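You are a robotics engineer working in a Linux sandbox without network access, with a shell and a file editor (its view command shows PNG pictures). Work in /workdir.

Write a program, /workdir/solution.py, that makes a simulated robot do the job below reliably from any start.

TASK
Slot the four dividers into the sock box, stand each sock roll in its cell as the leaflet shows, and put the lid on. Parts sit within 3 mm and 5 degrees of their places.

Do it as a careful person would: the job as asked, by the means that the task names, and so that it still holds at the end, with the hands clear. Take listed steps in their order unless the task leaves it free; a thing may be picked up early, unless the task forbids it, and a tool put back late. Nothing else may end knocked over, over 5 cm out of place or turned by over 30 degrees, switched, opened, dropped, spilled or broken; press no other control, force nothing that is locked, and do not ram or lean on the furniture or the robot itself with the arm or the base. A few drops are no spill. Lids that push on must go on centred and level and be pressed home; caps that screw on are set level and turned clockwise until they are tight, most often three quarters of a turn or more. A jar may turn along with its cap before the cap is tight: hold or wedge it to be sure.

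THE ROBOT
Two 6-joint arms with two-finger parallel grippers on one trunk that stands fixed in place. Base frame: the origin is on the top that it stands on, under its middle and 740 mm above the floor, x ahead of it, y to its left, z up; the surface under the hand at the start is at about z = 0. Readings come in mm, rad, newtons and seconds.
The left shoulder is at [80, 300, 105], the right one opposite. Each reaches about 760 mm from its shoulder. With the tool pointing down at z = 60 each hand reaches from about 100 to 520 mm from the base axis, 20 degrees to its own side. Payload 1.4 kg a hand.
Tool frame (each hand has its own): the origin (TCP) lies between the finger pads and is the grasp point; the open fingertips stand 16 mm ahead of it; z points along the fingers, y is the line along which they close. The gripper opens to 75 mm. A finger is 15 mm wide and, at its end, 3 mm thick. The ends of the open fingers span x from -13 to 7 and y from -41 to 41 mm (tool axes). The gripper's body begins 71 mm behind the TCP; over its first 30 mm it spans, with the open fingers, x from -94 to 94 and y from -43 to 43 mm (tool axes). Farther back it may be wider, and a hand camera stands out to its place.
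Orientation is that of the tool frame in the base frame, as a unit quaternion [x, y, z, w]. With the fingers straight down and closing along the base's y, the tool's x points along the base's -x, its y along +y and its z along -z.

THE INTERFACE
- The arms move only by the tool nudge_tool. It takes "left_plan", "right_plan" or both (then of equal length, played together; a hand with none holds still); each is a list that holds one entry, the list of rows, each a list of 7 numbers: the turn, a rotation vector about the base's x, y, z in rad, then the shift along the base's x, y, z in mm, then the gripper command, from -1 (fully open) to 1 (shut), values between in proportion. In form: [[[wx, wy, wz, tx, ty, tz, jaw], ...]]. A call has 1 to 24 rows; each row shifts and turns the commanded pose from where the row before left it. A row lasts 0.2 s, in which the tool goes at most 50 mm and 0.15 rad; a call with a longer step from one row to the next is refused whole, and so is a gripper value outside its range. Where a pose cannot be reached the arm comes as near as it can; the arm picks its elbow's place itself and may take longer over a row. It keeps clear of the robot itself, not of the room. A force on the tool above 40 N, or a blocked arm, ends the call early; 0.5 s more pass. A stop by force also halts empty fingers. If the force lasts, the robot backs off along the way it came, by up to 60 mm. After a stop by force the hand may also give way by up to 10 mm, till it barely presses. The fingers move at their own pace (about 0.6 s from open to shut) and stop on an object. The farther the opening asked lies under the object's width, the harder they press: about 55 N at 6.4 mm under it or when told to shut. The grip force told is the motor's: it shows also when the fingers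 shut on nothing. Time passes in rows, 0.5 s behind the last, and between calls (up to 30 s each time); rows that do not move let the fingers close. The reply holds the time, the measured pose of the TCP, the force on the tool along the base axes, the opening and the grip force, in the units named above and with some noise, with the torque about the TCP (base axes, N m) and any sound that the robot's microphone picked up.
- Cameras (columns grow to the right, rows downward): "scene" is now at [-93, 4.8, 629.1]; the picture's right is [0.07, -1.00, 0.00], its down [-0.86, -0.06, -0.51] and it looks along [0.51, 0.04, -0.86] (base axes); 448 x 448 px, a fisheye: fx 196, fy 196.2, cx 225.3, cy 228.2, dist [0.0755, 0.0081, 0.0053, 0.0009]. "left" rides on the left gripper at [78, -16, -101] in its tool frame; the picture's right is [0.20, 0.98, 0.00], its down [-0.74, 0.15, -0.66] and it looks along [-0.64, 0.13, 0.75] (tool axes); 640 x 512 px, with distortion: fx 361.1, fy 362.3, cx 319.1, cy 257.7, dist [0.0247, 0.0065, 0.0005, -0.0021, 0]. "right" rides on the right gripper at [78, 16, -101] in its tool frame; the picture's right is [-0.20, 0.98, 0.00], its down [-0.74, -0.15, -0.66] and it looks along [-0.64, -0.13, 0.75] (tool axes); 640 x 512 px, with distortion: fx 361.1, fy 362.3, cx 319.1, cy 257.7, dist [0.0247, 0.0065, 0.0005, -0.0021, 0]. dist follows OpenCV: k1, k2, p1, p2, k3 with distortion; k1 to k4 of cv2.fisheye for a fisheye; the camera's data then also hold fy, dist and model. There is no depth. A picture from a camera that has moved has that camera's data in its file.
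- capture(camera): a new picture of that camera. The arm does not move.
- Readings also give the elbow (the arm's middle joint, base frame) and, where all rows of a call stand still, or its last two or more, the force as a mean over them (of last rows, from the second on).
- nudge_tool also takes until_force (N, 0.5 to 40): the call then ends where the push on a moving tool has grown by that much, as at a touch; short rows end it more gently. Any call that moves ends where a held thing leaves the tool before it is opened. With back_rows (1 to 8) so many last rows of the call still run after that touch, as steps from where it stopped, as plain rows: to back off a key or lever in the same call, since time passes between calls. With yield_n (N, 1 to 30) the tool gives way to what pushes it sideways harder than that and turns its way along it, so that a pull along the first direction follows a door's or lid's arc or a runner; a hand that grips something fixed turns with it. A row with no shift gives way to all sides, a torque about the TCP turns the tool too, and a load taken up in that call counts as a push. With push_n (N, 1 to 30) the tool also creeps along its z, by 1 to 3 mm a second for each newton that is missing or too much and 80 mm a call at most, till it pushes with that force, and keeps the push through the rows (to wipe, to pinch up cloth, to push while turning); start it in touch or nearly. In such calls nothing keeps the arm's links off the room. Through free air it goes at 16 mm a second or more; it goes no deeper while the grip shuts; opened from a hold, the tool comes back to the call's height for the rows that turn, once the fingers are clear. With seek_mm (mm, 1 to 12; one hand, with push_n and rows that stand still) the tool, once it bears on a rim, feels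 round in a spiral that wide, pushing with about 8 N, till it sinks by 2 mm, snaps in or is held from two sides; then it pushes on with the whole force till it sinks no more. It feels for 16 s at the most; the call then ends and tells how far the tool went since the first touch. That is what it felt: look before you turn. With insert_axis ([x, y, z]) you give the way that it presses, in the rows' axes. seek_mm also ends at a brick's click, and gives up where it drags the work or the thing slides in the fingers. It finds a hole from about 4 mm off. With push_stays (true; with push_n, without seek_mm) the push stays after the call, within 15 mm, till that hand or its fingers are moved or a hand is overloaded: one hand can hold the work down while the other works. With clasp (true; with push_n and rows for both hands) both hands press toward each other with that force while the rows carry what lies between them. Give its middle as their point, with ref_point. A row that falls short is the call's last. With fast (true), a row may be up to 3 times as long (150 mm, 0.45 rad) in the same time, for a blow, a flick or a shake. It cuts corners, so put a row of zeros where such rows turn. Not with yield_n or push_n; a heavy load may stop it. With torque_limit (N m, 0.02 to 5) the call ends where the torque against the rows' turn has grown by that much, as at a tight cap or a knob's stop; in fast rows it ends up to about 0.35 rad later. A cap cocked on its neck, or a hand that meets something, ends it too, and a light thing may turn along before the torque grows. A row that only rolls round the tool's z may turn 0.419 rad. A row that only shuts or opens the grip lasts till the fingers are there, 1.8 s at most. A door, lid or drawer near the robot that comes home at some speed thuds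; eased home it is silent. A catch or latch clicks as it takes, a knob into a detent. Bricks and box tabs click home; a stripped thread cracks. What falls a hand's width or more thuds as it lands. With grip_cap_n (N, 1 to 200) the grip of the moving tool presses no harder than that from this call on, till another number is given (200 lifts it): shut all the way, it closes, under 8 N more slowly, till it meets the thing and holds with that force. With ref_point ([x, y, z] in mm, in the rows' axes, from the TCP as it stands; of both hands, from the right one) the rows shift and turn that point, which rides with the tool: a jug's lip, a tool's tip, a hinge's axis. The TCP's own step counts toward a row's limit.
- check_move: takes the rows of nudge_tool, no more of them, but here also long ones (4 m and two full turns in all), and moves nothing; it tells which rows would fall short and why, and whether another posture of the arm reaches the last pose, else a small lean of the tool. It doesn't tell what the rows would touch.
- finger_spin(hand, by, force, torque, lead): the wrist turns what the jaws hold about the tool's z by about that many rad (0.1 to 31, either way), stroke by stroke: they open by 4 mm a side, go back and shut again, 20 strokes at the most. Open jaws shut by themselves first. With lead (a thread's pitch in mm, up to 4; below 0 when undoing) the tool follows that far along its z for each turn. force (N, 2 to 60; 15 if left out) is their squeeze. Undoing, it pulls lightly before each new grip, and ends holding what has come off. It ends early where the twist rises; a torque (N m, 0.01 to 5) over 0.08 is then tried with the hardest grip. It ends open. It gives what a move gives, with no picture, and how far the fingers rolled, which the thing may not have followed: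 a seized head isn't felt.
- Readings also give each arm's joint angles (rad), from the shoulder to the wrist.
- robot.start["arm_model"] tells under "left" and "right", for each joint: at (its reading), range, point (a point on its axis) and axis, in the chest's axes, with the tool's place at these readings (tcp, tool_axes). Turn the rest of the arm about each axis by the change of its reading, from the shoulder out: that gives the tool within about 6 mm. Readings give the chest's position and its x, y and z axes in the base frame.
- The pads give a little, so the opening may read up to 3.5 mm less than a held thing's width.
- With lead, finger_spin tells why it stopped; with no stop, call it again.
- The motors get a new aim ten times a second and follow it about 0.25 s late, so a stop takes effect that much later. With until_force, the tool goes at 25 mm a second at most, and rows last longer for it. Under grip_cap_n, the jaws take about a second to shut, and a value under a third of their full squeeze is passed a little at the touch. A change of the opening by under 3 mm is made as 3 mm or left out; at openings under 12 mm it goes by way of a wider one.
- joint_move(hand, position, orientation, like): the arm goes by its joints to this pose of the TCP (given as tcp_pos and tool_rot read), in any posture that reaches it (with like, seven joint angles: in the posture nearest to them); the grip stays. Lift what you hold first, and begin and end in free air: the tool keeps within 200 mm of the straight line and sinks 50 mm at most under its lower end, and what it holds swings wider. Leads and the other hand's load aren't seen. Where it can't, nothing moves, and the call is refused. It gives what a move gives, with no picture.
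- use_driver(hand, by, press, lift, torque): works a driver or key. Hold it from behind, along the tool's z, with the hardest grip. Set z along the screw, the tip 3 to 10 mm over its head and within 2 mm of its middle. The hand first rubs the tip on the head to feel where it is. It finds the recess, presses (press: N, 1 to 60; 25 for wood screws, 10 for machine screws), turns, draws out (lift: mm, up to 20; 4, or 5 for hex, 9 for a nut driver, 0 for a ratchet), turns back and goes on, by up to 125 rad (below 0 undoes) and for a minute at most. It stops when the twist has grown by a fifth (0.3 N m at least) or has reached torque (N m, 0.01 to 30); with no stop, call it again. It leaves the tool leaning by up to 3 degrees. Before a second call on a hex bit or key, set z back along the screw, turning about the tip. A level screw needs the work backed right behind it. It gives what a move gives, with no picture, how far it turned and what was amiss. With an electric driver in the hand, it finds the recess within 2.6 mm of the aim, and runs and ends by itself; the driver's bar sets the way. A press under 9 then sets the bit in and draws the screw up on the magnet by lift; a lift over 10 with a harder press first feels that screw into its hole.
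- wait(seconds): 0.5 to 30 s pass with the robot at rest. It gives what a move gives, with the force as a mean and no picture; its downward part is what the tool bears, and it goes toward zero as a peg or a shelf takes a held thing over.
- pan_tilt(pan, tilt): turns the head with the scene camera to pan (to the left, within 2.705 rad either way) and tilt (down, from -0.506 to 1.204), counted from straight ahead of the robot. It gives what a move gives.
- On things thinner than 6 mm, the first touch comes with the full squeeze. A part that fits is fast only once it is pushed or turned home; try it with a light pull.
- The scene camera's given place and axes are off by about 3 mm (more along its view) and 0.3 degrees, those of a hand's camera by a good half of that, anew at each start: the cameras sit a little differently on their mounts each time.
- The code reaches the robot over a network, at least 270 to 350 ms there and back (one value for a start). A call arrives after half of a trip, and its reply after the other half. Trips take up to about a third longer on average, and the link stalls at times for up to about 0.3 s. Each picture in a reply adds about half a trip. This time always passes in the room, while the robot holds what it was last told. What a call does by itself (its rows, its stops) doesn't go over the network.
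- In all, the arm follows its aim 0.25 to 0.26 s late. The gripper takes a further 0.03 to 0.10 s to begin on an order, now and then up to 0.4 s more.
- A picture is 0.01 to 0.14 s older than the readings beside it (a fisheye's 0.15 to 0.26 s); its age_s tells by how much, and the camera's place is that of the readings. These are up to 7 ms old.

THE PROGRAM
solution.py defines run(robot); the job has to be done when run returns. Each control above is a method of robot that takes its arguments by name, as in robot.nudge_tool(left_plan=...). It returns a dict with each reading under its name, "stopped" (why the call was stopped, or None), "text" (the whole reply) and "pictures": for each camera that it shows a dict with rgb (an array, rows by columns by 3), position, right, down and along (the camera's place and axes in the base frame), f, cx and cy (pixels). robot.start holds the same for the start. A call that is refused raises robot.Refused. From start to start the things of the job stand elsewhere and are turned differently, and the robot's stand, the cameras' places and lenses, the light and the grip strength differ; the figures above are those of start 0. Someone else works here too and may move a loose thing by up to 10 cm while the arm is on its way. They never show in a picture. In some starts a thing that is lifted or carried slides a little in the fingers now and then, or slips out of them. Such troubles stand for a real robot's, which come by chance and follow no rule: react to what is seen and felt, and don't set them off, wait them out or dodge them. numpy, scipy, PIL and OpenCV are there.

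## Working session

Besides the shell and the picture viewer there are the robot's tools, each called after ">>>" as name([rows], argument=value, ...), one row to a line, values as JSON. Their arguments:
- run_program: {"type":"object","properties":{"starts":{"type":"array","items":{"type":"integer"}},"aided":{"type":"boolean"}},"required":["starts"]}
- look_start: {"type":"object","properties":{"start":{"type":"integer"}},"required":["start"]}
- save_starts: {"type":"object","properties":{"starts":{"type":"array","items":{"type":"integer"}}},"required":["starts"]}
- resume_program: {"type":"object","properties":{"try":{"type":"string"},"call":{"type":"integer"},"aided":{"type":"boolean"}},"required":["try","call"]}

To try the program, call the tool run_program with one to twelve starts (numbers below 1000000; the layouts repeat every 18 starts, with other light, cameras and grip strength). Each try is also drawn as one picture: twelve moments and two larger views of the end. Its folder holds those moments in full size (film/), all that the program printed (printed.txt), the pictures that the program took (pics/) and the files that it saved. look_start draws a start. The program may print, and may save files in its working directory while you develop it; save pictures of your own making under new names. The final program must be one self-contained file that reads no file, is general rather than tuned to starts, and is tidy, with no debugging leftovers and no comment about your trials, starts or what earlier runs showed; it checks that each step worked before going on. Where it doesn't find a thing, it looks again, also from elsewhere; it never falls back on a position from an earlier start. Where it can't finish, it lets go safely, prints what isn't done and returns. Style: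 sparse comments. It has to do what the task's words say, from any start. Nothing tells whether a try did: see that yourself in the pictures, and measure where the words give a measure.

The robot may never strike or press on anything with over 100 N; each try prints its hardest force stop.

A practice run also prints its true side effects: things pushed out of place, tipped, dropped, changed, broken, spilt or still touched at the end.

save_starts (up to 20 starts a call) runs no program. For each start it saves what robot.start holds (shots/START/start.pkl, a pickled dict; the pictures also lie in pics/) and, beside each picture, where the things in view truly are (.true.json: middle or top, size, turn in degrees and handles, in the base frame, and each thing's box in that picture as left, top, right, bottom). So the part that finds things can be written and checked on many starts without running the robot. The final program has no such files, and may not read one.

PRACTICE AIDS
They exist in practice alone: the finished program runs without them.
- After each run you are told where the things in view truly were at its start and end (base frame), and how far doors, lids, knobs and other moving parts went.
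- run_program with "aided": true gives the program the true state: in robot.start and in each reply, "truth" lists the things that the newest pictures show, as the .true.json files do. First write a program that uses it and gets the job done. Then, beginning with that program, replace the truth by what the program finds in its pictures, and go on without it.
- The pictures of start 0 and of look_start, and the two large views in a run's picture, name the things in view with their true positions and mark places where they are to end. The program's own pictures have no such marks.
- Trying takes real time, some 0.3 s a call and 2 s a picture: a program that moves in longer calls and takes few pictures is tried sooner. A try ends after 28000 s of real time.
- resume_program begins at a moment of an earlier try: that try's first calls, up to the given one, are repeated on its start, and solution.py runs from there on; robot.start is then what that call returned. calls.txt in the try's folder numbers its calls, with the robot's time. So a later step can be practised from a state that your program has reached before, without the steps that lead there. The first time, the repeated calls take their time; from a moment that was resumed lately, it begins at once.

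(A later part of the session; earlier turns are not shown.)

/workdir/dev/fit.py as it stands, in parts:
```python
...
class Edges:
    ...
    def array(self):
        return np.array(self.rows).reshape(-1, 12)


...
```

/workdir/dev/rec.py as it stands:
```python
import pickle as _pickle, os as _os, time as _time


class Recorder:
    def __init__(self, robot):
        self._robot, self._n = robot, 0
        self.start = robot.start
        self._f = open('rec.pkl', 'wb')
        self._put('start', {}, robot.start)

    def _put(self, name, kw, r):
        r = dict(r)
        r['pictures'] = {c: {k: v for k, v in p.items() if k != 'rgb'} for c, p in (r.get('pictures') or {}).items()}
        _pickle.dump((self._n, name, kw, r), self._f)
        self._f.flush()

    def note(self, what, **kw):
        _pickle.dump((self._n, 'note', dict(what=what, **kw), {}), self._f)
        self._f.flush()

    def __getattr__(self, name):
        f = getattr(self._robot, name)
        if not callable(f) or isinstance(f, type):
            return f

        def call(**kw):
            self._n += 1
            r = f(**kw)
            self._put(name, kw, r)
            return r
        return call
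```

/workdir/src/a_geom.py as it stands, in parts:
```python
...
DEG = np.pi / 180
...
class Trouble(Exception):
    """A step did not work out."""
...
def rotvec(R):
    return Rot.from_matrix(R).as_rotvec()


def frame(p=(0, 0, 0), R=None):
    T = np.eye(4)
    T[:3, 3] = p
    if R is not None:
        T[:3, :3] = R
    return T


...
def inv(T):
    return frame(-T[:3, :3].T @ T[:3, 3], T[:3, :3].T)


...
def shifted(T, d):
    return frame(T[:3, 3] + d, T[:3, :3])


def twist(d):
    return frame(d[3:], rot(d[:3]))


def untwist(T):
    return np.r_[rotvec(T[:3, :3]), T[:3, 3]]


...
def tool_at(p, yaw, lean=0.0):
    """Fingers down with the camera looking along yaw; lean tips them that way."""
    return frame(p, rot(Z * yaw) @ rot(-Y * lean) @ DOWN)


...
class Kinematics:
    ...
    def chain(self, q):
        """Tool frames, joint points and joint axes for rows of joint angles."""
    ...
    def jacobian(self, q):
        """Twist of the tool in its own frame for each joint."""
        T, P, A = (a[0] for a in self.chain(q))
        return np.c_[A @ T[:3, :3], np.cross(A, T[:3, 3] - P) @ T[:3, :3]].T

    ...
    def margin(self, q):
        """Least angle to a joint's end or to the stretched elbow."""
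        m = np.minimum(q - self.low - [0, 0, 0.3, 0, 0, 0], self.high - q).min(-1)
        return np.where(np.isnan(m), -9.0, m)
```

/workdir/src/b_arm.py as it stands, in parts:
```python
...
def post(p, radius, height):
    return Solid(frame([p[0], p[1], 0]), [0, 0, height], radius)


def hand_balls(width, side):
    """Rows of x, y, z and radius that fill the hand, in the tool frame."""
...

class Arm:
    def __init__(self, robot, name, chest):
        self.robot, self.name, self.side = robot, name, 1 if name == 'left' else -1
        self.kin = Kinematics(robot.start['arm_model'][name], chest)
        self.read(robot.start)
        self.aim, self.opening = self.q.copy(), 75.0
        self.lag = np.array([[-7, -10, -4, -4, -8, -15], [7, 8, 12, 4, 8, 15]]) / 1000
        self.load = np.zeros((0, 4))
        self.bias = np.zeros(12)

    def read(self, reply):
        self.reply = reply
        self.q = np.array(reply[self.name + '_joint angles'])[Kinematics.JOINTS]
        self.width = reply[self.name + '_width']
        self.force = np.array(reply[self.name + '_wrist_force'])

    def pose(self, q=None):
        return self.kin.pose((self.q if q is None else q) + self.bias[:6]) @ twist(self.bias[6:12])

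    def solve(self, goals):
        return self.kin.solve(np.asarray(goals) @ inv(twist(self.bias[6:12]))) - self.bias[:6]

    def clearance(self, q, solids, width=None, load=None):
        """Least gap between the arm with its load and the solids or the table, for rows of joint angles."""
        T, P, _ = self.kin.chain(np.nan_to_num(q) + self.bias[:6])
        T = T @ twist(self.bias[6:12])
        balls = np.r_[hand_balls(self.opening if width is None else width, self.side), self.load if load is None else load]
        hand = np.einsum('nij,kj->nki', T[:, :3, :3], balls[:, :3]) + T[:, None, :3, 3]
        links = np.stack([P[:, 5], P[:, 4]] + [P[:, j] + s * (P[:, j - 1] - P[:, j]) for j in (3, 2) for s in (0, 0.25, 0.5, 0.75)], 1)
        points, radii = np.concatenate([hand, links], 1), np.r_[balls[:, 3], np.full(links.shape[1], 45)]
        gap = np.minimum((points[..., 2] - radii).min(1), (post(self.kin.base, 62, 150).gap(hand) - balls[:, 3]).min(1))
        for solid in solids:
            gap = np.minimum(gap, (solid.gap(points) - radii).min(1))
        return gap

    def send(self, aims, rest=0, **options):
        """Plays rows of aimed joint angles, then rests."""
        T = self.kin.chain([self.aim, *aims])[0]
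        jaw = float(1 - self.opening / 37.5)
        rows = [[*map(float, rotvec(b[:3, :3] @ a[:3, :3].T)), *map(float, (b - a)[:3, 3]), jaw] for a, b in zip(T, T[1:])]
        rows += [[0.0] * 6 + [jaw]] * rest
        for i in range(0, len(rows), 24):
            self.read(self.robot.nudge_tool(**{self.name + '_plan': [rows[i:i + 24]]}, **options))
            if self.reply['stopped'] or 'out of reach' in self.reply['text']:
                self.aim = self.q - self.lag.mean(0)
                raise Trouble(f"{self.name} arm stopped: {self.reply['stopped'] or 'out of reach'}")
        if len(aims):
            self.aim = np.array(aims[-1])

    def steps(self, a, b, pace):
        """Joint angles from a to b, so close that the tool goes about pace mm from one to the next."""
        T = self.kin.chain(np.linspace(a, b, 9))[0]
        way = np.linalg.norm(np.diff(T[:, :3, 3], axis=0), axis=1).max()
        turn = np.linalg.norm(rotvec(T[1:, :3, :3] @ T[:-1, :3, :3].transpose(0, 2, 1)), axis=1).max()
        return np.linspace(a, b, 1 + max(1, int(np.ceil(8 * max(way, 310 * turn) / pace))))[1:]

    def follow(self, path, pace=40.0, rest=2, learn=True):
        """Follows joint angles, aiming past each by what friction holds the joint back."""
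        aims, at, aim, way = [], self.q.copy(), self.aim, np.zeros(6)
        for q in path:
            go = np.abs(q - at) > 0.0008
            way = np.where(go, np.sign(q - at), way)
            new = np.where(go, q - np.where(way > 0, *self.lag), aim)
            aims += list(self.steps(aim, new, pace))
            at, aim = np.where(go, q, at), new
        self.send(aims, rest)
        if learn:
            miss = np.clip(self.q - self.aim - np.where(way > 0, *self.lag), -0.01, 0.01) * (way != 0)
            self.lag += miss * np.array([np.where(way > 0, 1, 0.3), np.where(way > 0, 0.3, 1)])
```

```bash
cd /workdir; cat runs/010_start1/printed.txt
```

```text
still pos [-0.9  2.   0.4] err [-1.   2.   0.3] rot [ 8.6  8.6 13.7] q [-3.6  4.6 -4.5 11.   4.7  9.8] lag [-3.6  4.6 -4.5 11.   4.7  9.8]
still pos [-1.   2.   0.4] err [-1.   2.   0.3] rot [ 8.6  8.6 13.7] q [-3.6  4.6 -4.5 11.   4.7  9.8] lag [-3.6  4.6 -4.5 11.   4.7  9.8]
still pos [-1.   2.   0.3] err [-1.   2.   0.3] rot [ 8.6  8.6 13.7] q [-3.6  4.6 -4.5 11.   4.7  9.8] lag [-3.6  4.6 -4.5 11.   4.7  9.8]
still pos [-1.   2.   0.3] err [-1.   2.   0.3] rot [ 8.6  8.6 13.7] q [-3.6  4.6 -4.5 11.   4.7  9.8] lag [-3.6  4.6 -4.5 11.   4.7  9.8]
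[1. 0. 0.] 0.5 pos [-1.1  2.   0.3] err [-1.5  2.   0.3] rot [ 8.6  8.6 13.7] q [-3.6  4.6 -4.5 11.   4.7  9.8] lag [-2.9  2.9 -2.8 10.9  4.7 10.6]
[1. 0. 0.] 1.0 pos [-0.7  2.1  0.2] err [-1.8  1.9  0.2] rot [ 8.2  7.7 13.7] q [-3.6  4.6 -4.5 10.   4.7  9.8] lag [-2.1  1.2 -1.   9.8  4.8 11.4]
[1. 0. 0.] 1.5 pos [-0.7  2.1  0.2] err [-2.3  1.9  0.2] rot [ 8.2  7.7 13.7] q [-3.6  4.6 -4.5 10.   4.7  9.8] lag [-1.3 -0.5  0.8  9.7  4.8 12.1]
[1. 0. 0.] 2.0 pos [-0.5  2.2  0.2] err [-2.7  1.9  0.2] rot [ 8.2  7.6 12.7] q [-3.6  4.6 -4.5 10.   4.7  8.8] lag [-0.5 -2.3  2.5  9.6  4.9 11.9]
[1. 0. 0.] 2.5 pos [0.2 2.4 0.3] err [-2.3  2.1  0.2] rot [ 8.3  7.5 12.7] q [-5.6  7.6 -7.5 10.   4.7  6.8] lag [-1.8 -1.   1.3  9.5  4.9 10.7]
[1. 0. 0.] 3.0 pos [0.3 2.4 0.4] err [-2.8  2.1  0.2] rot [ 8.3  7.5 12.7] q [-5.6  7.6 -7.5 10.   4.7  6.8] lag [-1.  -2.7  3.1  9.4  5.  11.4]
[1. 0. 0.] 3.5 pos [1.6 2.1 0.3] err [-2.   2.2  0.2] rot [ 8.4  7.3 12.7] q [ -7.6  11.6 -11.5  10.    4.7   4.8] lag [-2.2 -0.4  0.9  9.3  5.1 10.2]
[1. 0. 0.] 4.0 pos [1.7 2.1 0.4] err [-2.5  2.2  0.2] rot [ 8.4  7.3 12.7] q [ -7.6  11.6 -11.5  10.    4.7   4.8] lag [-1.5 -2.1  2.6  9.2  5.1 10.9]
[1. 0. 0.] 4.5 pos [2.8 1.7 0.6] err [-1.7  1.9  0.6] rot [ 7.6  5.4 11.8] q [ -8.6  14.6 -16.5  10.    4.7   2.8] lag [-1.7 -0.8 -0.6  9.1  5.2  9.7]
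[1. 0. 0.] 5.0 pos [3.6 1.5 0.7] err [-1.6  1.6  0.8] rot [ 7.1  4.5 11.8] q [ -8.6  16.6 -19.5  10.    4.7   2.8] lag [-1.  -0.6 -1.8  9.   5.2 10.5]
[1. 0. 0.] 4.5 pos [3.6 1.5 0.8] err [-1.1  1.6  0.8] rot [ 7.1  4.5 11.8] q [ -8.6  16.6 -19.5  10.    4.7   2.8] lag [-1.7  1.2 -3.6  9.1  5.2  9.7]
[1. 0. 0.] 4.0 pos [3.  1.2 0.5] err [-0.9  1.4  0.6] rot [ 7.5  5.5 12.7] q [ -7.6  16.6 -18.5  10.    4.7   4.8] lag [-1.5  2.9 -4.4  9.2  5.1 10.9]
[1. 0. 0.] 3.5 pos [3.2 1.5 0.6] err [-0.4  1.4  0.6] rot [ 7.6  5.4 10.8] q [ -7.6  16.6 -18.5  10.    4.7   2.8] lag [-2.2  4.6 -6.1  9.3  5.1  8.2]
[1. 0. 0.] 3.0 pos [2.9 0.9 0.6] err [-0.2  0.9  1.1] rot [ 6.6  3.7 10.8] q [ -5.6  14.6 -18.5  10.    4.7   4.8] lag [-1.   4.3 -7.9  9.4  5.   9.4]
[1. 0. 0.] 2.5 pos [2.9 1.2 0.6] err [-0.   1.2  0.6] rot [7.6 5.4 8.8] q [ -5.6  14.6 -16.5  10.    4.7   2.8] lag [-1.8  6.  -7.7  9.5  4.9  6.7]
[1. 0. 0.] 2.0 pos [2.8 1.2 0.6] err [0.5 1.2 0.6] rot [7.6 5.4 8.8] q [ -5.6  14.6 -16.5  10.    4.7   2.8] lag [-2.5  7.7 -9.5  9.6  4.9  5.9]
[1. 0. 0.] 1.5 pos [1.6 1.1 0.4] err [-0.1  1.1  0.4] rot [8.  6.3 6.8] q [ -3.6  11.6 -12.5  10.    4.7   2.8] lag [-1.3  6.5 -7.2  9.7  4.8  5.1]
[1. 0. 0.] 1.0 pos [1.5 0.9 0.3] err [0.1 1.2 0.2] rot [8.4 7.3 8.7] q [ -3.6  11.6 -11.5  10.    4.7   4.8] lag [-2.1  8.2 -8.   9.8  4.8  6.4]
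[1. 0. 0.] 0.5 pos [0.2 1.6 0.3] err [-0.8  1.9 -0.3] rot [9.3 9.1 8.7] q [-3.6  7.6 -5.5 10.   4.7  4.8] lag [-2.9  5.9 -3.8  9.9  4.7  5.6]
[1. 0. 0.] 0.0 pos [0.2 1.6 0.2] err [-0.4  1.9  0.2] rot [8.4 7.3 8.7] q [-3.6  5.6 -5.5 10.   4.7  4.8] lag [-3.6  5.6 -5.5 10.   4.7  4.8]
[0. 1. 0.] 0.5 pos [0.1 1.6 0.2] err [0.1 1.2 0.2] rot [7.5 5.5 8.7] q [-3.6  5.6 -5.5  8.   4.7  4.8] lag [-2.1  6.4 -6.4  7.9  4.8  6.4]
[0. 1. 0.] 1.0 pos [-0.7  2.3 -0.3] err [-0.5  1.  -0.3] rot [8.5 7.2 6.7] q [-3.6  4.6 -2.5  8.   4.7  2.8] lag [-0.5  6.2 -4.2  7.9  4.9  6. ]
[0. 1. 0.] 1.5 pos [-0.6  2.9 -0.6] err [-0.5  1.7 -0.7] rot [ 9.3  9.  10.7] q [-7.6  4.6 -0.5  8.   4.7  2.8] lag [-2.9  7.  -3.   7.8  5.   7.6]
[0. 1. 0.] 2.0 pos [-0.4  3.3 -0.6] err [-0.1  1.  -0.3] rot [ 8.5  7.2 10.7] q [-7.6  4.6 -2.5  8.   4.7  2.8] lag [-1.3  7.8 -5.8  7.7  5.1  9.1]
[0. 1. 0.] 2.5 pos [-0.4  3.3 -0.5] err [-0.1  0.5 -0.3] rot [ 8.5  7.2 10.7] q [-7.6  4.6 -2.5  8.   4.7  2.8] lag [ 0.3  8.6 -6.7  7.7  5.2 10.7]
[0. 1. 0.] 3.0 pos [-1.3  4.4 -0.4] err [-1.   1.3 -0. ] rot [ 8.   6.3 13.8] q [-10.6  -1.4   2.5   8.    4.7   2.8] lag [-1.1  3.4 -2.5  7.6  5.3 12.3]
[0. 1. 0.] 3.5 pos [-1.2  4.4 -0.4] err [-1.   0.8 -0. ] rot [ 8.   6.3 13.8] q [-10.6  -1.4   2.5   8.    4.7   2.8] lag [ 0.5  4.2 -3.3  7.5  5.5 13.9]
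[0. 1. 0.] 4.0 pos [-1.2  4.5 -0.3] err [-1.   0.3 -0. ] rot [ 8.1  6.2 12.8] q [-10.6  -1.4   2.5   8.    4.7   1.8] lag [ 2.1  5.  -4.1  7.5  5.6 14.5]
[0. 1. 0.] 4.5 pos [-1.1  5.3 -0.7] err [-0.9  1.1 -0.2] rot [ 8.6  6.9 12.8] q [-14.6  -2.4   4.5   8.    4.7  -2.2] lag [-0.3  4.8 -2.9  7.4  5.7 12.1]
[0. 1. 0.] 5.0 pos [-1.1  5.3 -0.7] err [-0.9  0.6 -0.2] rot [ 8.6  6.9 12.8] q [-14.6  -2.4   4.5   8.    4.7  -2.2] lag [ 1.3  5.6 -3.7  7.4  5.8 13.7]
[0. 1. 0.] 4.5 pos [-1.   5.4 -0.5] err [-0.9  1.1 -0.2] rot [ 8.6  6.9 12.8] q [-14.6  -2.4   4.5   8.    4.7  -2.2] lag [-0.3  4.8 -2.9  7.4  5.7 12.1]
[0. 1. 0.] 4.0 pos [-1.   5.4 -0.5] err [-0.9  1.6 -0.2] rot [ 8.6  6.9 12.8] q [-14.6  -2.4   4.5   8.    4.7  -2.2] lag [-1.9  4.  -2.1  7.5  5.6 10.5]
[0. 1. 0.] 3.5 pos [-1.2  4.8 -0.4] err [-1.3  1.1 -0.2] rot [8.7 6.8 8.8] q [-10.6  -2.4   4.5   8.    4.7  -2.2] lag [ 0.5  3.2 -1.3  7.5  5.5  8.9]
[0. 1. 0.] 3.0 pos [-1.3  4.5 -0.5] err [-1.3  1.6 -0.2] rot [8.7 6.8 8.8] q [-10.6  -2.4   4.5   8.    4.7  -2.2] lag [-1.1  2.4 -0.5  7.6  5.3  7.3]
[0. 1. 0.] 2.5 pos [-1.2  4.3 -0.2] err [-1.5  1.7 -0.2] rot [8.7 6.8 6.8] q [-8.6 -2.4  4.5  8.   4.7 -2.2] lag [-0.7  1.6  0.3  7.7  5.2  5.7]
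[0. 1. 0.] 2.0 pos [-1.4  3.5 -0.1] err [-1.5  1.9 -0.5] rot [9.1 7.7 5.8] q [-7.6 -1.4  4.5  8.   4.7 -2.2] lag [-1.3  1.8  1.2  7.7  5.1  4.1]
[0. 1. 0.] 1.5 pos [-1.3  3.4 -0.1] err [-1.3  1.7 -0. ] rot [8.2 5.9 3.8] q [-5.6 -1.4  2.5  8.   4.7 -2.2] lag [-0.9  1.  -0.   7.8  5.   2.6]
[0. 1. 0.] 1.0 pos [-1.3  3.3  0. ] err [-1.3  2.2 -0. ] rot [8.2 5.9 3.8] q [-5.6 -1.4  2.5  8.   4.7 -2.2] lag [-2.5  0.2  0.8  7.9  4.9  1. ]
[0. 1. 0.] 0.5 pos [-1.4  2.5 -0.1] err [-1.6  2.2 -0. ] rot [8.2 6.1 3.8] q [-3.6 -1.4  2.5  8.   4.7 -0.2] lag [-2.1 -0.6  1.6  7.9  4.8  1.4]
[0. 1. 0.] 0.0 pos [-1.5  1.9 -0.2] err [-1.3  2.  -0. ] rot [7.3 4.3 1.8] q [-1.6 -1.4  2.5  6.   4.7 -0.2] lag [-1.6 -1.4  2.5  6.   4.7 -0.2]
[0. 0. 1.] 0.5 pos [0.1 1.4 1.2] err [-0.4  1.2  0.6] rot [4.2 2.4 1.6] q [-1.6  0.6 -4.5  8.   2.7 -0.2] lag [-1.6  0.5 -2.4  6.   2.7 -0.2]
[0. 0. 1.] 1.0 pos [0.  1.3 1.2] err [-0.4  1.2  0.1] rot [4.2 2.4 1.6] q [-1.6  0.6 -4.5  8.   2.7 -0.2] lag [-1.6  0.4 -0.3  4.   2.7 -0.2]
[0. 0. 1.] 1.5 pos [0.4 0.8 1.6] err [0.1 0.6 0.3] rot [ 2.8 -0.3  0.6] q [-0.6  0.6 -7.5  8.   2.7 -0.2] lag [-0.6  0.3 -1.2  2.   2.7 -0.2]
[0. 0. 1.] 2.0 pos [0.3 0.9 1.7] err [ 0.2  0.9 -0.2] rot [ 2.9 -0.2  1.6] q [-1.6  0.6 -7.5  8.   2.7 -0.2] lag [-1.6  0.1  0.9  0.   2.7 -0.2]
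[0. 0. 1.] 2.5 pos [0.5 0.9 1.9] err [ 0.6  0.7 -0.2] rot [ 2.  -2.   1.6] q [-1.6  0.6 -9.5  8.   2.7 -0.2] lag [-1.6  0.   1.  -2.   2.7 -0.2]
[0. 0. 1.] 3.0 pos [1.3 0.6 2.8] err [ 1.2  0.4 -0. ] rot [ 0.6 -4.7  1.6] q [ -1.6   0.6 -12.5   8.    2.7  -0.2] lag [-1.6 -0.1  0.1 -4.   2.7 -0.2]
[0. 0. 1.] 3.5 pos [1.3 0.6 2.8] err [ 1.2  0.4 -0.5] rot [ 0.6 -4.7  1.6] q [ -1.6   0.6 -12.5   8.    2.7  -0.2] lag [-1.6 -0.3  2.3 -6.   2.7 -0.2]
[0. 0. 1.] 4.0 pos [1.5 0.8 3.8] err [ 1.4  0.3 -0. ] rot [ 1.1 -3.8  1.6] q [ -1.6   2.6 -18.5  13.    2.7  -0.2] lag [-1.6  1.6 -1.6 -2.9  2.7 -0.2]
[0. 0. 1.] 4.5 pos [1.4 0.8 3.9] err [ 1.4  0.3 -0.5] rot [ 1.1 -3.8  1.6] q [ -1.6   2.6 -18.5  13.    2.7  -0.2] lag [-1.6  1.5  0.5 -4.9  2.7 -0.2]
[0. 0. 1.] 5.0 pos [1.5 0.5 4.8] err [2.  0.  0.2] rot [-0.2 -6.5  1.6] q [ -1.6   2.6 -23.5  15.    2.7  -0.2] lag [-1.6  1.3 -2.4 -4.9  2.7 -0.2]
[0. 0. 1.] 4.5 pos [1.6 0.5 4.9] err [1.5 0.2 0.7] rot [ 0.6 -4.7  1.6] q [ -1.6   2.6 -23.5  17.    2.7  -0.2] lag [-1.6  1.5 -4.5 -0.9  2.7 -0.2]
[0. 0. 1.] 4.0 pos [1.3 0.9 4.4] err [1.6 0.2 0.7] rot [ 0.6 -4.7  1.6] q [ -1.6   2.6 -21.5  15.    2.7  -0.2] lag [-1.6  1.6 -4.6 -0.9  2.7 -0.2]
[0. 0. 1.] 3.5 pos [1.2 0.9 4.4] err [1.2 0.4 0.8] rot [ 1.5 -2.9  1.6] q [ -1.6   2.6 -19.5  15.    2.7  -0.2] lag [-1.6  1.7 -4.7  1.   2.7 -0.2]
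[0. 0. 1.] 3.0 pos [1.  0.6 4. ] err [0.9 0.3 1. ] rot [ 2.  -2.   0.6] q [ -0.6   2.6 -18.5  15.    2.7  -0.2] lag [-0.6  1.9 -5.9  3.   2.7 -0.2]
[0. 0. 1.] 2.5 pos [0.7 0.7 3.6] err [0.4 0.5 1.1] rot [ 2.8 -0.3  0.6] q [ -0.6   2.6 -16.5  15.    2.7  -0.2] lag [-0.6  2.  -6.   5.   2.7 -0.2]
[0. 0. 1.] 2.0 pos [0.6 1.1 3.3] err [0.5 0.7 1.6] rot [ 2.9 -0.2  1.6] q [ -1.6   2.6 -16.5  15.    2.7  -0.2] lag [-1.6  2.1 -8.1  7.   2.7 -0.2]
[0. 0. 1.] 1.5 pos [-0.2  1.4  2.5] err [-0.3  1.1  1.1] rot [4.6 3.3 1.6] q [ -1.6   2.6 -12.5  15.    2.7  -0.2] lag [-1.6  2.3 -6.2  9.   2.7 -0.2]
[0. 0. 1.] 1.0 pos [-0.6  1.1  2.1] err [-0.6  1.   1.4] rot [5.1 4.2 0.6] q [ -0.6   2.6 -11.5  15.    2.7  -0.2] lag [-0.6  2.4 -7.3 11.   2.7 -0.2]
[0. 0. 1.] 0.5 pos [-0.3  1.8  2. ] err [-0.7  1.9  1.4] rot [5.9 6.  3.6] q [-3.6  2.6 -9.5 15.   2.7 -0.2] lag [-3.6  2.5 -7.4 13.   2.7 -0.2]
[0. 0. 1.] 0.0 pos [-0.3  1.6  1.8] err [-0.4  1.2  1.9] rot [5.1 4.2 1.6] q [-1.6  2.6 -9.5 13.   2.7 -0.2] lag [-1.6  2.6 -9.5 13.   2.7 -0.2]
yaw 3.0 pos [-0.2  1.5  1.7] err [-0.4  1.2  1.9] rot [ 5.   4.2 -1.4] q [-1.6  2.6 -9.5 13.   2.7 -0.2] lag [-1.4  2.4 -9.4 13.1  2.5 -2.9]
yaw 6.0 pos [-0.2  1.5  1.7] err [-0.4  1.2  1.9] rot [ 5.   4.3 -4.4] q [-1.6  2.6 -9.5 13.   2.7 -0.2] lag [-1.1  2.3 -9.2 13.2  2.3 -5.7]
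yaw 9.0 pos [-0.8  1.1  0.2] err [-1.1  1.1  0.6] rot [ 4.1  2.6 -6.4] q [-0.6 -1.4 -0.5  6.   2.7  1.8] lag [ 0.1 -1.8 -0.1  6.4  2.1 -6.4]
yaw 12.0 pos [-0.6  0.9  0.2] err [-0.6  0.9  0.6] rot [ 3.2  0.8 -9.4] q [-0.6 -1.4 -0.5  4.   2.7  1.8] lag [ 0.4 -2.   0.1  4.5  1.9 -9.1]
yaw 15.0 pos [-0.6  0.9  0.1] err [-0.6  0.9  0.6] rot [  3.2   0.8 -12.4] q [-0.6 -1.4 -0.5  4.   2.7  1.8] lag [  0.7  -2.1   0.2   4.6   1.7 -11.9]
yaw 18.0 pos [-0.6  1.8  0.2] err [-0.2  2.   0.1] rot [ 3.9  2.9 -7.4] q [-5.6  0.6 -0.5  4.   2.7  4.8] lag [ -4.1  -0.3   0.4   4.7   1.5 -11.6]
yaw 21.0 pos [-0.6  1.8  0.2] err [-0.2  2.   0.1] rot [  3.9   2.9 -10.4] q [-5.6  0.6 -0.5  4.   2.7  4.8] lag [ -3.8  -0.4   0.5   4.9   1.3 -14.3]
yaw 24.0 pos [-0.7  1.6  0.3] err [-0.4  1.5  0.1] rot [  3.8   3.  -13.4] q [-3.6  0.6 -0.5  4.   2.7  6.8] lag [ -1.6  -0.6   0.7   5.    1.1 -15.1]
yaw 27.0 pos [-0.9  1.4  0.3] err [-0.7  1.3  0.1] rot [ 3.5  3.5 -9.4] q [-3.6  0.6 -0.5  4.   2.7 13.8] lag [ -1.3  -0.7   0.8   5.1   0.9 -10.8]
yaw 30.0 pos [-0.9  1.4  0.3] err [-0.7  1.3  0.1] rot [  3.5   3.5 -12.4] q [-3.6  0.6 -0.5  4.   2.7 13.8] lag [ -1.   -0.9   0.9   5.3   0.7 -13.5]
yaw 27.0 pos [-0.9  1.4  0.3] err [-0.7  1.3  0.1] rot [ 3.5  3.5 -9.4] q [-3.6  0.6 -0.5  4.   2.7 13.8] lag [ -1.3  -0.7   0.8   5.1   0.9 -10.8]
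yaw 24.0 pos [-0.9  1.4  0.3] err [-0.7  1.3  0.1] rot [ 3.5  3.5 -6.4] q [-3.6  0.6 -0.5  4.   2.7 13.8] lag [-1.6 -0.6  0.7  5.   1.1 -8.1]
yaw 21.0 pos [-0.6  1.2  0.3] err [-0.7  1.3  0.1] rot [ 3.5  3.5 -3.4] q [-3.6  0.6 -0.5  4.   2.7 13.8] lag [-1.8 -0.4  0.5  4.9  1.3 -5.3]
yaw 18.0 pos [-0.6  1.2  0.3] err [-0.7  1.3  0.1] rot [ 3.5  3.5 -0.4] q [-3.6  0.6 -0.5  4.   2.7 13.8] lag [-2.1 -0.3  0.4  4.7  1.5 -2.6]
yaw 15.0 pos [-0.6  1.2  0.3] err [-0.7  1.3  0.1] rot [3.5 3.5 2.6] q [-3.6  0.6 -0.5  4.   2.7 13.8] lag [-2.3 -0.1  0.2  4.6  1.7  0.1]
yaw 12.0 pos [-0.5  1.2  0.3] err [-0.7  1.3  0.1] rot [3.6 3.5 5.6] q [-3.6  0.6 -0.5  4.   2.7 13.8] lag [-2.6  0.   0.1  4.5  1.9  2.9]
yaw 9.0 pos [-0.2  0.8  0.2] err [-0.4  0.7  0.1] rot [3.6 3.3 4.6] q [-1.6  2.6 -2.5  4.   2.7 11.8] lag [-0.9  2.2 -2.1  4.4  2.1  3.6]
yaw 6.0 pos [-0.1  0.8  0.2] err [-0.4  0.7  0.1] rot [3.7 3.3 7.6] q [-1.6  2.6 -2.5  4.   2.7 11.8] lag [-1.1  2.3 -2.2  4.2  2.3  6.3]
yaw 3.0 pos [-0.1  0.7  0.3] err [-0.4  0.7  0.1] rot [ 3.7  3.3 10.6] q [-1.6  2.6 -2.5  4.   2.7 11.8] lag [-1.4  2.4 -2.4  4.1  2.5  9.1]
yaw 0.0 pos [-0.2  0.9  0.3] err [-0.4  0.7  0.6] rot [ 2.8  1.5 13.6] q [-1.6  0.6 -2.5  4.   2.7 11.8] lag [-1.6  0.6 -2.5  4.   2.7 11.8]
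```

```bash
cd /workdir && python3 - <<'E'
s=open('src/b_arm.py').read()
i=s.index('class Arm:')
s=s[:i]+'''class Arm:
    def __init__(self, robot, name, chest):
        self.robot, self.name, self.side = robot, name, 1 if name == 'left' else -1
        self.kin = Kinematics(robot.start['arm_model'][name], chest)
        self.read(robot.start)
        self.aim, self.opening, self.load = self.q.copy(), 75.0, np.zeros((0, 4))
        self.lag = np.outer([-1, 1], [2, 3, 3, 5, 6, 12]) / 1000
        self.bias = np.zeros(12)
        self.raised = self.kin.solve([tool_at(self.kin.base + [r, 0, z], 0, lean * DEG) for r, z, lean in
                                      ((270, 195, 15), (350, 215, 28), (200, 190, 10), (300, 260, 40), (430, 230, 40))])

    def read(self, reply):
        """Takes the readings; the tool's pose is told more finely than the joints."""
        name = self.name
        q = np.array(reply[name + '_joint angles'])[Kinematics.JOINTS]
        told = frame(reply[name + '_tcp_pos'], Rot.from_quat(reply[name + '_tool_rot']).as_matrix())
        weight = np.array([1000, 1000, 1000, 8, 8, 8])
        J = self.kin.jacobian(q) * weight[:, None]
        self.q = q + np.linalg.solve(J.T @ J + 800 ** 2 * np.eye(6), J.T @ (weight * untwist(inv(self.kin.pose(q)) @ told)))
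        self.reply, self.width, self.force = reply, reply[name + '_width'], np.array(reply[name + '_wrist_force'])

    def pose(self, q=None):
        return self.kin.pose((self.q if q is None else q) + self.bias[:6]) @ twist(self.bias[6:12])

    def solve(self, goals):
        return self.kin.solve(np.asarray(goals) @ inv(twist(self.bias[6:12]))) - self.bias[:6]

    def clearance(self, q, solids, width=None, load=None):
        """Least gap between the arm with its load and the solids or the table, for rows of joint angles."""
        T, P, _ = self.kin.chain(np.nan_to_num(q) + self.bias[:6])
        T = T @ twist(self.bias[6:12])
        balls = np.r_[hand_balls(self.opening if width is None else width, self.side), self.load if load is None else load]
        hand = np.einsum('nij,kj->nki', T[:, :3, :3], balls[:, :3]) + T[:, None, :3, 3]
        links = np.stack([P[:, 5], P[:, 4]] + [P[:, j] + s * (P[:, j - 1] - P[:, j]) for j in (3, 2) for s in (0, 0.25, 0.5, 0.75)], 1)
        points, radii = np.concatenate([hand, links], 1), np.r_[balls[:, 3], np.full(links.shape[1], 45)]
        gap = np.minimum((points[..., 2] - radii).min(1), (post(self.kin.base, 55, 150).gap(hand) - balls[:, 3]).min(1))
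        for solid in solids:
            gap = np.minimum(gap, (solid.gap(points) - radii).min(1))
        return gap

    def send(self, aims, rest=0, **options):
        """Plays rows of aimed joint angles, then rests."""
        T = self.kin.chain([self.aim, *aims])[0]
        jaw = float(1 - self.opening / 37.5)
        rows = [[*map(float, rotvec(b[:3, :3] @ a[:3, :3].T)), *map(float, (b - a)[:3, 3]), jaw] for a, b in zip(T, T[1:])]
        rows += [[0.0] * 6 + [jaw]] * rest
        for i in range(0, len(rows), 24):
            self.read(self.robot.nudge_tool(**{self.name + '_plan': [rows[i:i + 24]]}, **options))
            if self.reply['stopped'] or 'out of reach' in self.reply['text']:
                self.aim = self.q - self.lag.mean(0)
                raise Trouble(f"{self.name} arm stopped: {self.reply['stopped'] or 'out of reach'}")
        if len(aims):
            self.aim = np.array(aims[-1])

    def steps(self, a, b, pace):
        """Joint angles from a to b, so close that the tool goes about pace mm from one to the next."""
        T = self.kin.chain(np.linspace(a, b, 9))[0]
        way = np.linalg.norm(np.diff(T[:, :3, 3], axis=0), axis=1).max()
        turn = np.linalg.norm(rotvec(T[1:, :3, :3] @ T[:-1, :3, :3].transpose(0, 2, 1)), axis=1).max()
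        return np.linspace(a, b, 1 + max(1, int(np.ceil(8 * max(way, 310 * turn) / pace))))[1:]

    def follow(self, path, pace=40.0, rest=2, learn=0.0):
        """Follows joint angles, aiming past each by what friction holds the joint back."""
        aims, at, aim, way = [], self.q, self.aim, np.zeros(6)
        for q in path:
            go = np.abs(q - at) > 0.0007
            way = np.where(go, np.sign(q - at), way)
            new = np.where(go, q - np.where(way > 0, *self.lag), aim)
            aims += list(self.steps(aim, new, pace))
            at, aim = np.where(go, q, at), new
        self.send(aims, rest)
        miss = np.clip(self.q - self.aim - np.where(way > 0, *self.lag), -0.006, 0.006) * (way != 0)
        self.lag += learn * miss * np.array([np.where(way > 0, 1, 0.5), np.where(way > 0, 0.5, 1)])

    def glide(self, goal, pace=15.0, rest=2):
        """Goes straight to a pose."""
        T = self.pose()
        d = untwist(inv(T) @ goal)
        n = int(max(np.linalg.norm(d[3:]), 310 * np.linalg.norm(d[:3])) / pace * 1.1) + 1
        path = self.solve([T @ twist(d * (k + 1) / n) for k in range(n)])
        if self.kin.margin(path).min() < -0.01:
            raise Trouble(f'{self.name} arm cannot reach')
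        self.follow(path, min(2 * pace + 6, 42), rest)

    def settle(self, goal, point=(0, 0, 0), near=0.7, turn=0.006, tries=5):
        """Creeps to a pose; the big joints make up, at the point, for steps that are too fine for the wrist."""
        for _ in range(tries):
            e = untwist(inv(self.pose()) @ goal)
            off = e[3:] + np.cross(e[:3], point)
            if np.linalg.norm(off) < near and np.linalg.norm(e[:3]) < turn:
                break
            J = self.kin.jacobian(self.q)
            dq = np.linalg.solve(J, e)
            dq[3:] *= np.abs(dq[3:]) > 0.6 * turn
            J = J[3:] + np.cross(J[:3].T, point).T
            dq[:3] = np.linalg.solve(J[:, :3], off - J[:, 3:] @ dq[3:])
            self.follow([self.q + np.clip(dq, -0.1, 0.1)], 8, 1, learn=0.5)

    def travel(self, goal, solids, room=15.0):
        """Goes to joint angles, by way of raised poses where the straight way is blocked."""
        start, known = self.q, {}
        ends = self.clearance([start, goal], solids) - 2

        def free(a, b):
            if (key := (a.tobytes(), b.tobytes())) not in known:
                q = self.steps(a, b, 10)
                k = np.arange(1, len(q) + 1)
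                need = np.minimum.reduce([np.full(len(q), room), ends[0] + 2 * k + 99 * (a is not start),
                                          ends[1] + 2 * k[::-1] + 99 * (b is not goal)])
                known[key] = (self.clearance(q, solids) >= need).all()
            return known[key]

        def vias(raised, *ends):
            return [np.r_[a[0], raised[1:5], b[5]] for a, b in ends]

        middle, ways = (start + goal) / 2, [[]]
        for q in self.raised:
            ways += [vias(q, (a, a)) for a in (middle, start, goal)]
            ways += [vias(q, (start, start), (goal, goal)), vias(q, (start, start), (start, goal), (goal, goal)),
                     vias(q, (start, start), (goal, start), (goal, goal)), vias(q, (start, start), (start, 0 * q), (goal, 0 * q), (goal, goal))]
            ways += [vias(q, (start, start)) + vias(p, (goal, goal)) for p in self.raised]
        for way in sorted(([start, *w, goal] for w in ways), key=lambda w: np.linalg.norm(np.diff(w, axis=0), axis=1).sum()):
            if all(free(a, b) for a, b in zip(way, way[1:])):
                return self.follow(way[1:])
        raise Trouble(f'no free way for the {self.name} arm')

    def grip(self, opening):
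        self.opening = opening
        self.send([], 3)
'''
open('src/b_arm.py','w').write(s)
E
cat > dev/x1.py <<'E'

def run(robot):
    np.set_printoptions(precision=1, suppress=True, linewidth=200)
    robot = Recorder(robot)
    a = Arm(robot, 'left', np.array([0, 0, 105.]))
    b = Arm(robot, 'right', np.array([0, 0, 105.]))
    print(a.raised, a.kin.margin(a.raised))
    rng = np.random.default_rng(0)
    for k in range(8):
        T = tool_at([rng.uniform(250, 400), rng.uniform(100, 350), rng.uniform(125, 135)], rng.uniform(-80, 30) * DEG, rng.uniform(10, 25) * DEG)
        q = a.solve(T)[0]
        if a.kin.margin(q) < 0.05: continue
        a.travel(q, [])
        for j in range(2):
          for i in range(6):
            e = untwist(inv(a.pose()) @ T)
            print(k, i, 'err', e[:3] * 1e3, e[3:], (a.lag * 1e3).ravel())
            n = robot._n
            a.settle(T, tries=1)
            if n == robot._n: break
          T = shifted(T, -Z * 20); a.glide(T, 4)
    for t, az in ((0, 115), (1, 115), (4, 115), (1, 70)):
        for arm in (a, b):
            q = arm.raised[t].copy(); q[0] = -arm.side * az * DEG
            arm.travel(q, [])
        robot.pan_tilt(pan=0.35, tilt=1.0)
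        robot.capture(camera='scene')
E
cat src/a_geom.py src/b_arm.py dev/rec.py dev/x1.py > solution.py
```

```text
(no output)
```

>>> run_program(starts=[1], aided=true)

```text
start 1: the program crashed; ended at 111 s after 59 calls; force stops 0; side effects: none; picture: runs/011_start1/film.png
truly, at the start (base frame, mm): long divider middle [324.0, 433.0, 24.0], turned -89.0 degrees; short divider middle [194.0, 390.0, 32.0], turned -90.0 degrees; long divider middle [296.0, 390.0, 32.0], turned -90.0 degrees; short divider middle [228.0, 390.0, 32.0], turned -90.0 degrees; black sock roll middle [116.0, -93.0, 32.0], turned 47.0 degrees; grey sock roll middle [119.0, 73.0, 32.0], turned 40.0 degrees; white sock roll middle [563.0, -268.0, 32.0], turned 83.0 degrees; blue sock roll middle [194.0, -439.0, 32.0], turned -82.0 degrees; green sock roll middle [276.0, -404.0, 32.0], turned 30.0 degrees; teal sock roll middle [507.0, 100.0, 32.0], turned 170.0 degrees; red sock roll middle [455.0, -216.0, 32.0], turned -162.0 degrees; yellow sock roll middle [357.0, -210.0, 32.0], turned 72.0 degrees; pink sock roll middle [349.0, -117.0, 32.0], turned -59.0 degrees; sock box lid middle [481.0, 429.0, 18.0], turned -91.0 degrees; sock box middle [325.0, 80.0, 40.0], turned -90.0 degrees; leaflet middle [678.0, 22.0, 133.0], turned -90.0 degrees
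truly, at the end (base frame, mm): long divider middle [324.0, 433.0, 24.0], turned -89.0 degrees; short divider middle [194.0, 390.0, 32.0], turned -90.0 degrees; long divider middle [296.0, 390.0, 32.0], turned -90.0 degrees; short divider middle [228.0, 390.0, 32.0], turned -90.0 degrees; black sock roll middle [116.0, -93.0, 32.0], turned 47.0 degrees; grey sock roll middle [119.0, 73.0, 32.0], turned 40.0 degrees; white sock roll middle [563.0, -268.0, 32.0], turned 83.0 degrees; teal sock roll middle [507.0, 100.0, 32.0], turned 170.0 degrees; red sock roll middle [455.0, -216.0, 32.0], turned -162.0 degrees; yellow sock roll middle [357.0, -210.0, 32.0], turned 72.0 degrees; sock box lid middle [481.0, 429.0, 18.0], turned -91.0 degrees; sock box middle [325.0, 81.0, 40.0], turned -90.0 degrees
1.7  -5.2  -6.2 -11.8   3.7   4.4   4.    9.7   8.2  12.7]
4 2 err [-2.4 -0.6  3.6] [0.2 0.  0.2] [  1.2  -2.5  -1.9  -5.2  -6.2 -11.5   3.6   4.4   3.4   9.7   8.2  13.2]
4 0 err [-0.8 -2.5 -2.7] [-0.1  0.4 -0.4] [  1.2  -2.5  -1.9  -5.2  -6.2 -11.5   3.6   4.4   3.4   9.7   8.2  13.2]
5 0 err [ 3.  10.1  2.7] [ 1.  -0.8  1.8] [  1.2  -2.5  -1.9  -5.2  -6.2 -11.5   3.6   4.4   3.4   9.7   8.2  13.2]
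5 1 err [-3.   3.  -2.4] [0.  0.1 0.7] [  0.6  -2.9  -2.8  -5.2  -6.2 -11.5   3.3   4.2   3.    9.7   8.2  13.2]
5 0 err [-1.5 -2.4  4.9] [-0.2 -0.3  0.3] [  0.6  -2.9  -2.8  -5.2  -6.2 -11.5   3.3   4.2   3.    9.7   8.2  13.2]
6 0 err [-4.5  2.1  1.4] [0.1 1.2 0.7] [  0.6  -2.9  -2.8  -5.2  -6.2 -11.5   3.3   4.2   3.    9.7   8.2  13.2]
6 1 err [-2.3 -0.9  9.3] [-0.  -0.7 -0.1] [ -0.1  -3.1  -2.4  -5.2  -6.2 -11.5   1.9   4.1   3.2   9.7   8.2  13.2]
6 2 err [-0.7  1.5 -2.3] [0.3 0.6 0.6] [  0.8  -3.1  -3.2  -5.2  -6.  -11.7   2.4   4.1   1.7   9.7   8.3  12.8]
6 3 err [ 2.4 -6.3 -3.3] [-2.2 -0.6 -1.2] [  0.9  -3.6  -0.2  -5.2  -6.  -11.7   2.5   3.9   3.2   9.7   8.3  12.8]
6 4 err [ 0.5  0.4 -5.1] [ 0.9  0.1 -0.3] [  0.9  -2.   -1.   -5.2  -6.  -11.7   2.5   4.7   1.6   9.7   8.3  12.8]
6 5 err [-0.3  2.8  2.3] [ 0.7 -0.6  0.7] [  0.9  -2.4  -1.8  -5.2  -6.  -11.9   2.5   3.8   1.2   9.7   8.3  12.7]
6 0 err [-1.2 -0.5  5. ] [ 0.3 -0.2  0.2] [  2.3  -2.7  -0.2  -5.2  -6.  -11.9   3.2   3.6   1.9   9.7   8.3  12.7]
7 0 err [-4.9  1.2  0.4] [ 0.1 -0.1 -0.1] [  2.3  -2.7  -0.2  -5.2  -6.  -11.9   3.2   3.6   1.9   9.7   8.3  12.7]
7 0 err [-0.3  0.3  5.4] [ 0.2  0.7 -0.5] [  2.3  -2.7  -0.2  -5.2  -6.  -11.9   3.2   3.6   1.9   9.7   8.3  12.7]
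7 1 err [-0.   2.7  0.5] [0.4 0.  0.1] [  2.3  -2.4  -1.2  -5.2  -6.  -11.8   3.2   4.4   1.4   9.7   8.3  12.9]
Traceback (most recent call last):
  File "solution.py", line 376, in run
    arm.travel(q, [])
    ~~~~~~~~~~^^^^^^^
  File "solution.py", line 315, in travel
    return self.follow(way[1:])
           ~~~~~~~~~~~^^^^^^^^^
  File "solution.py", line 262, in follow
    self.send(aims, rest)
    ~~~~~~~~~^^^^^^^^^^^^
  File "solution.py", line 242, in send
    raise Trouble(f"{self.name} arm stopped: {self.reply['stopped'] or 'out of reach'}")
<run_path>.Trouble: right arm stopped: out of reach
```

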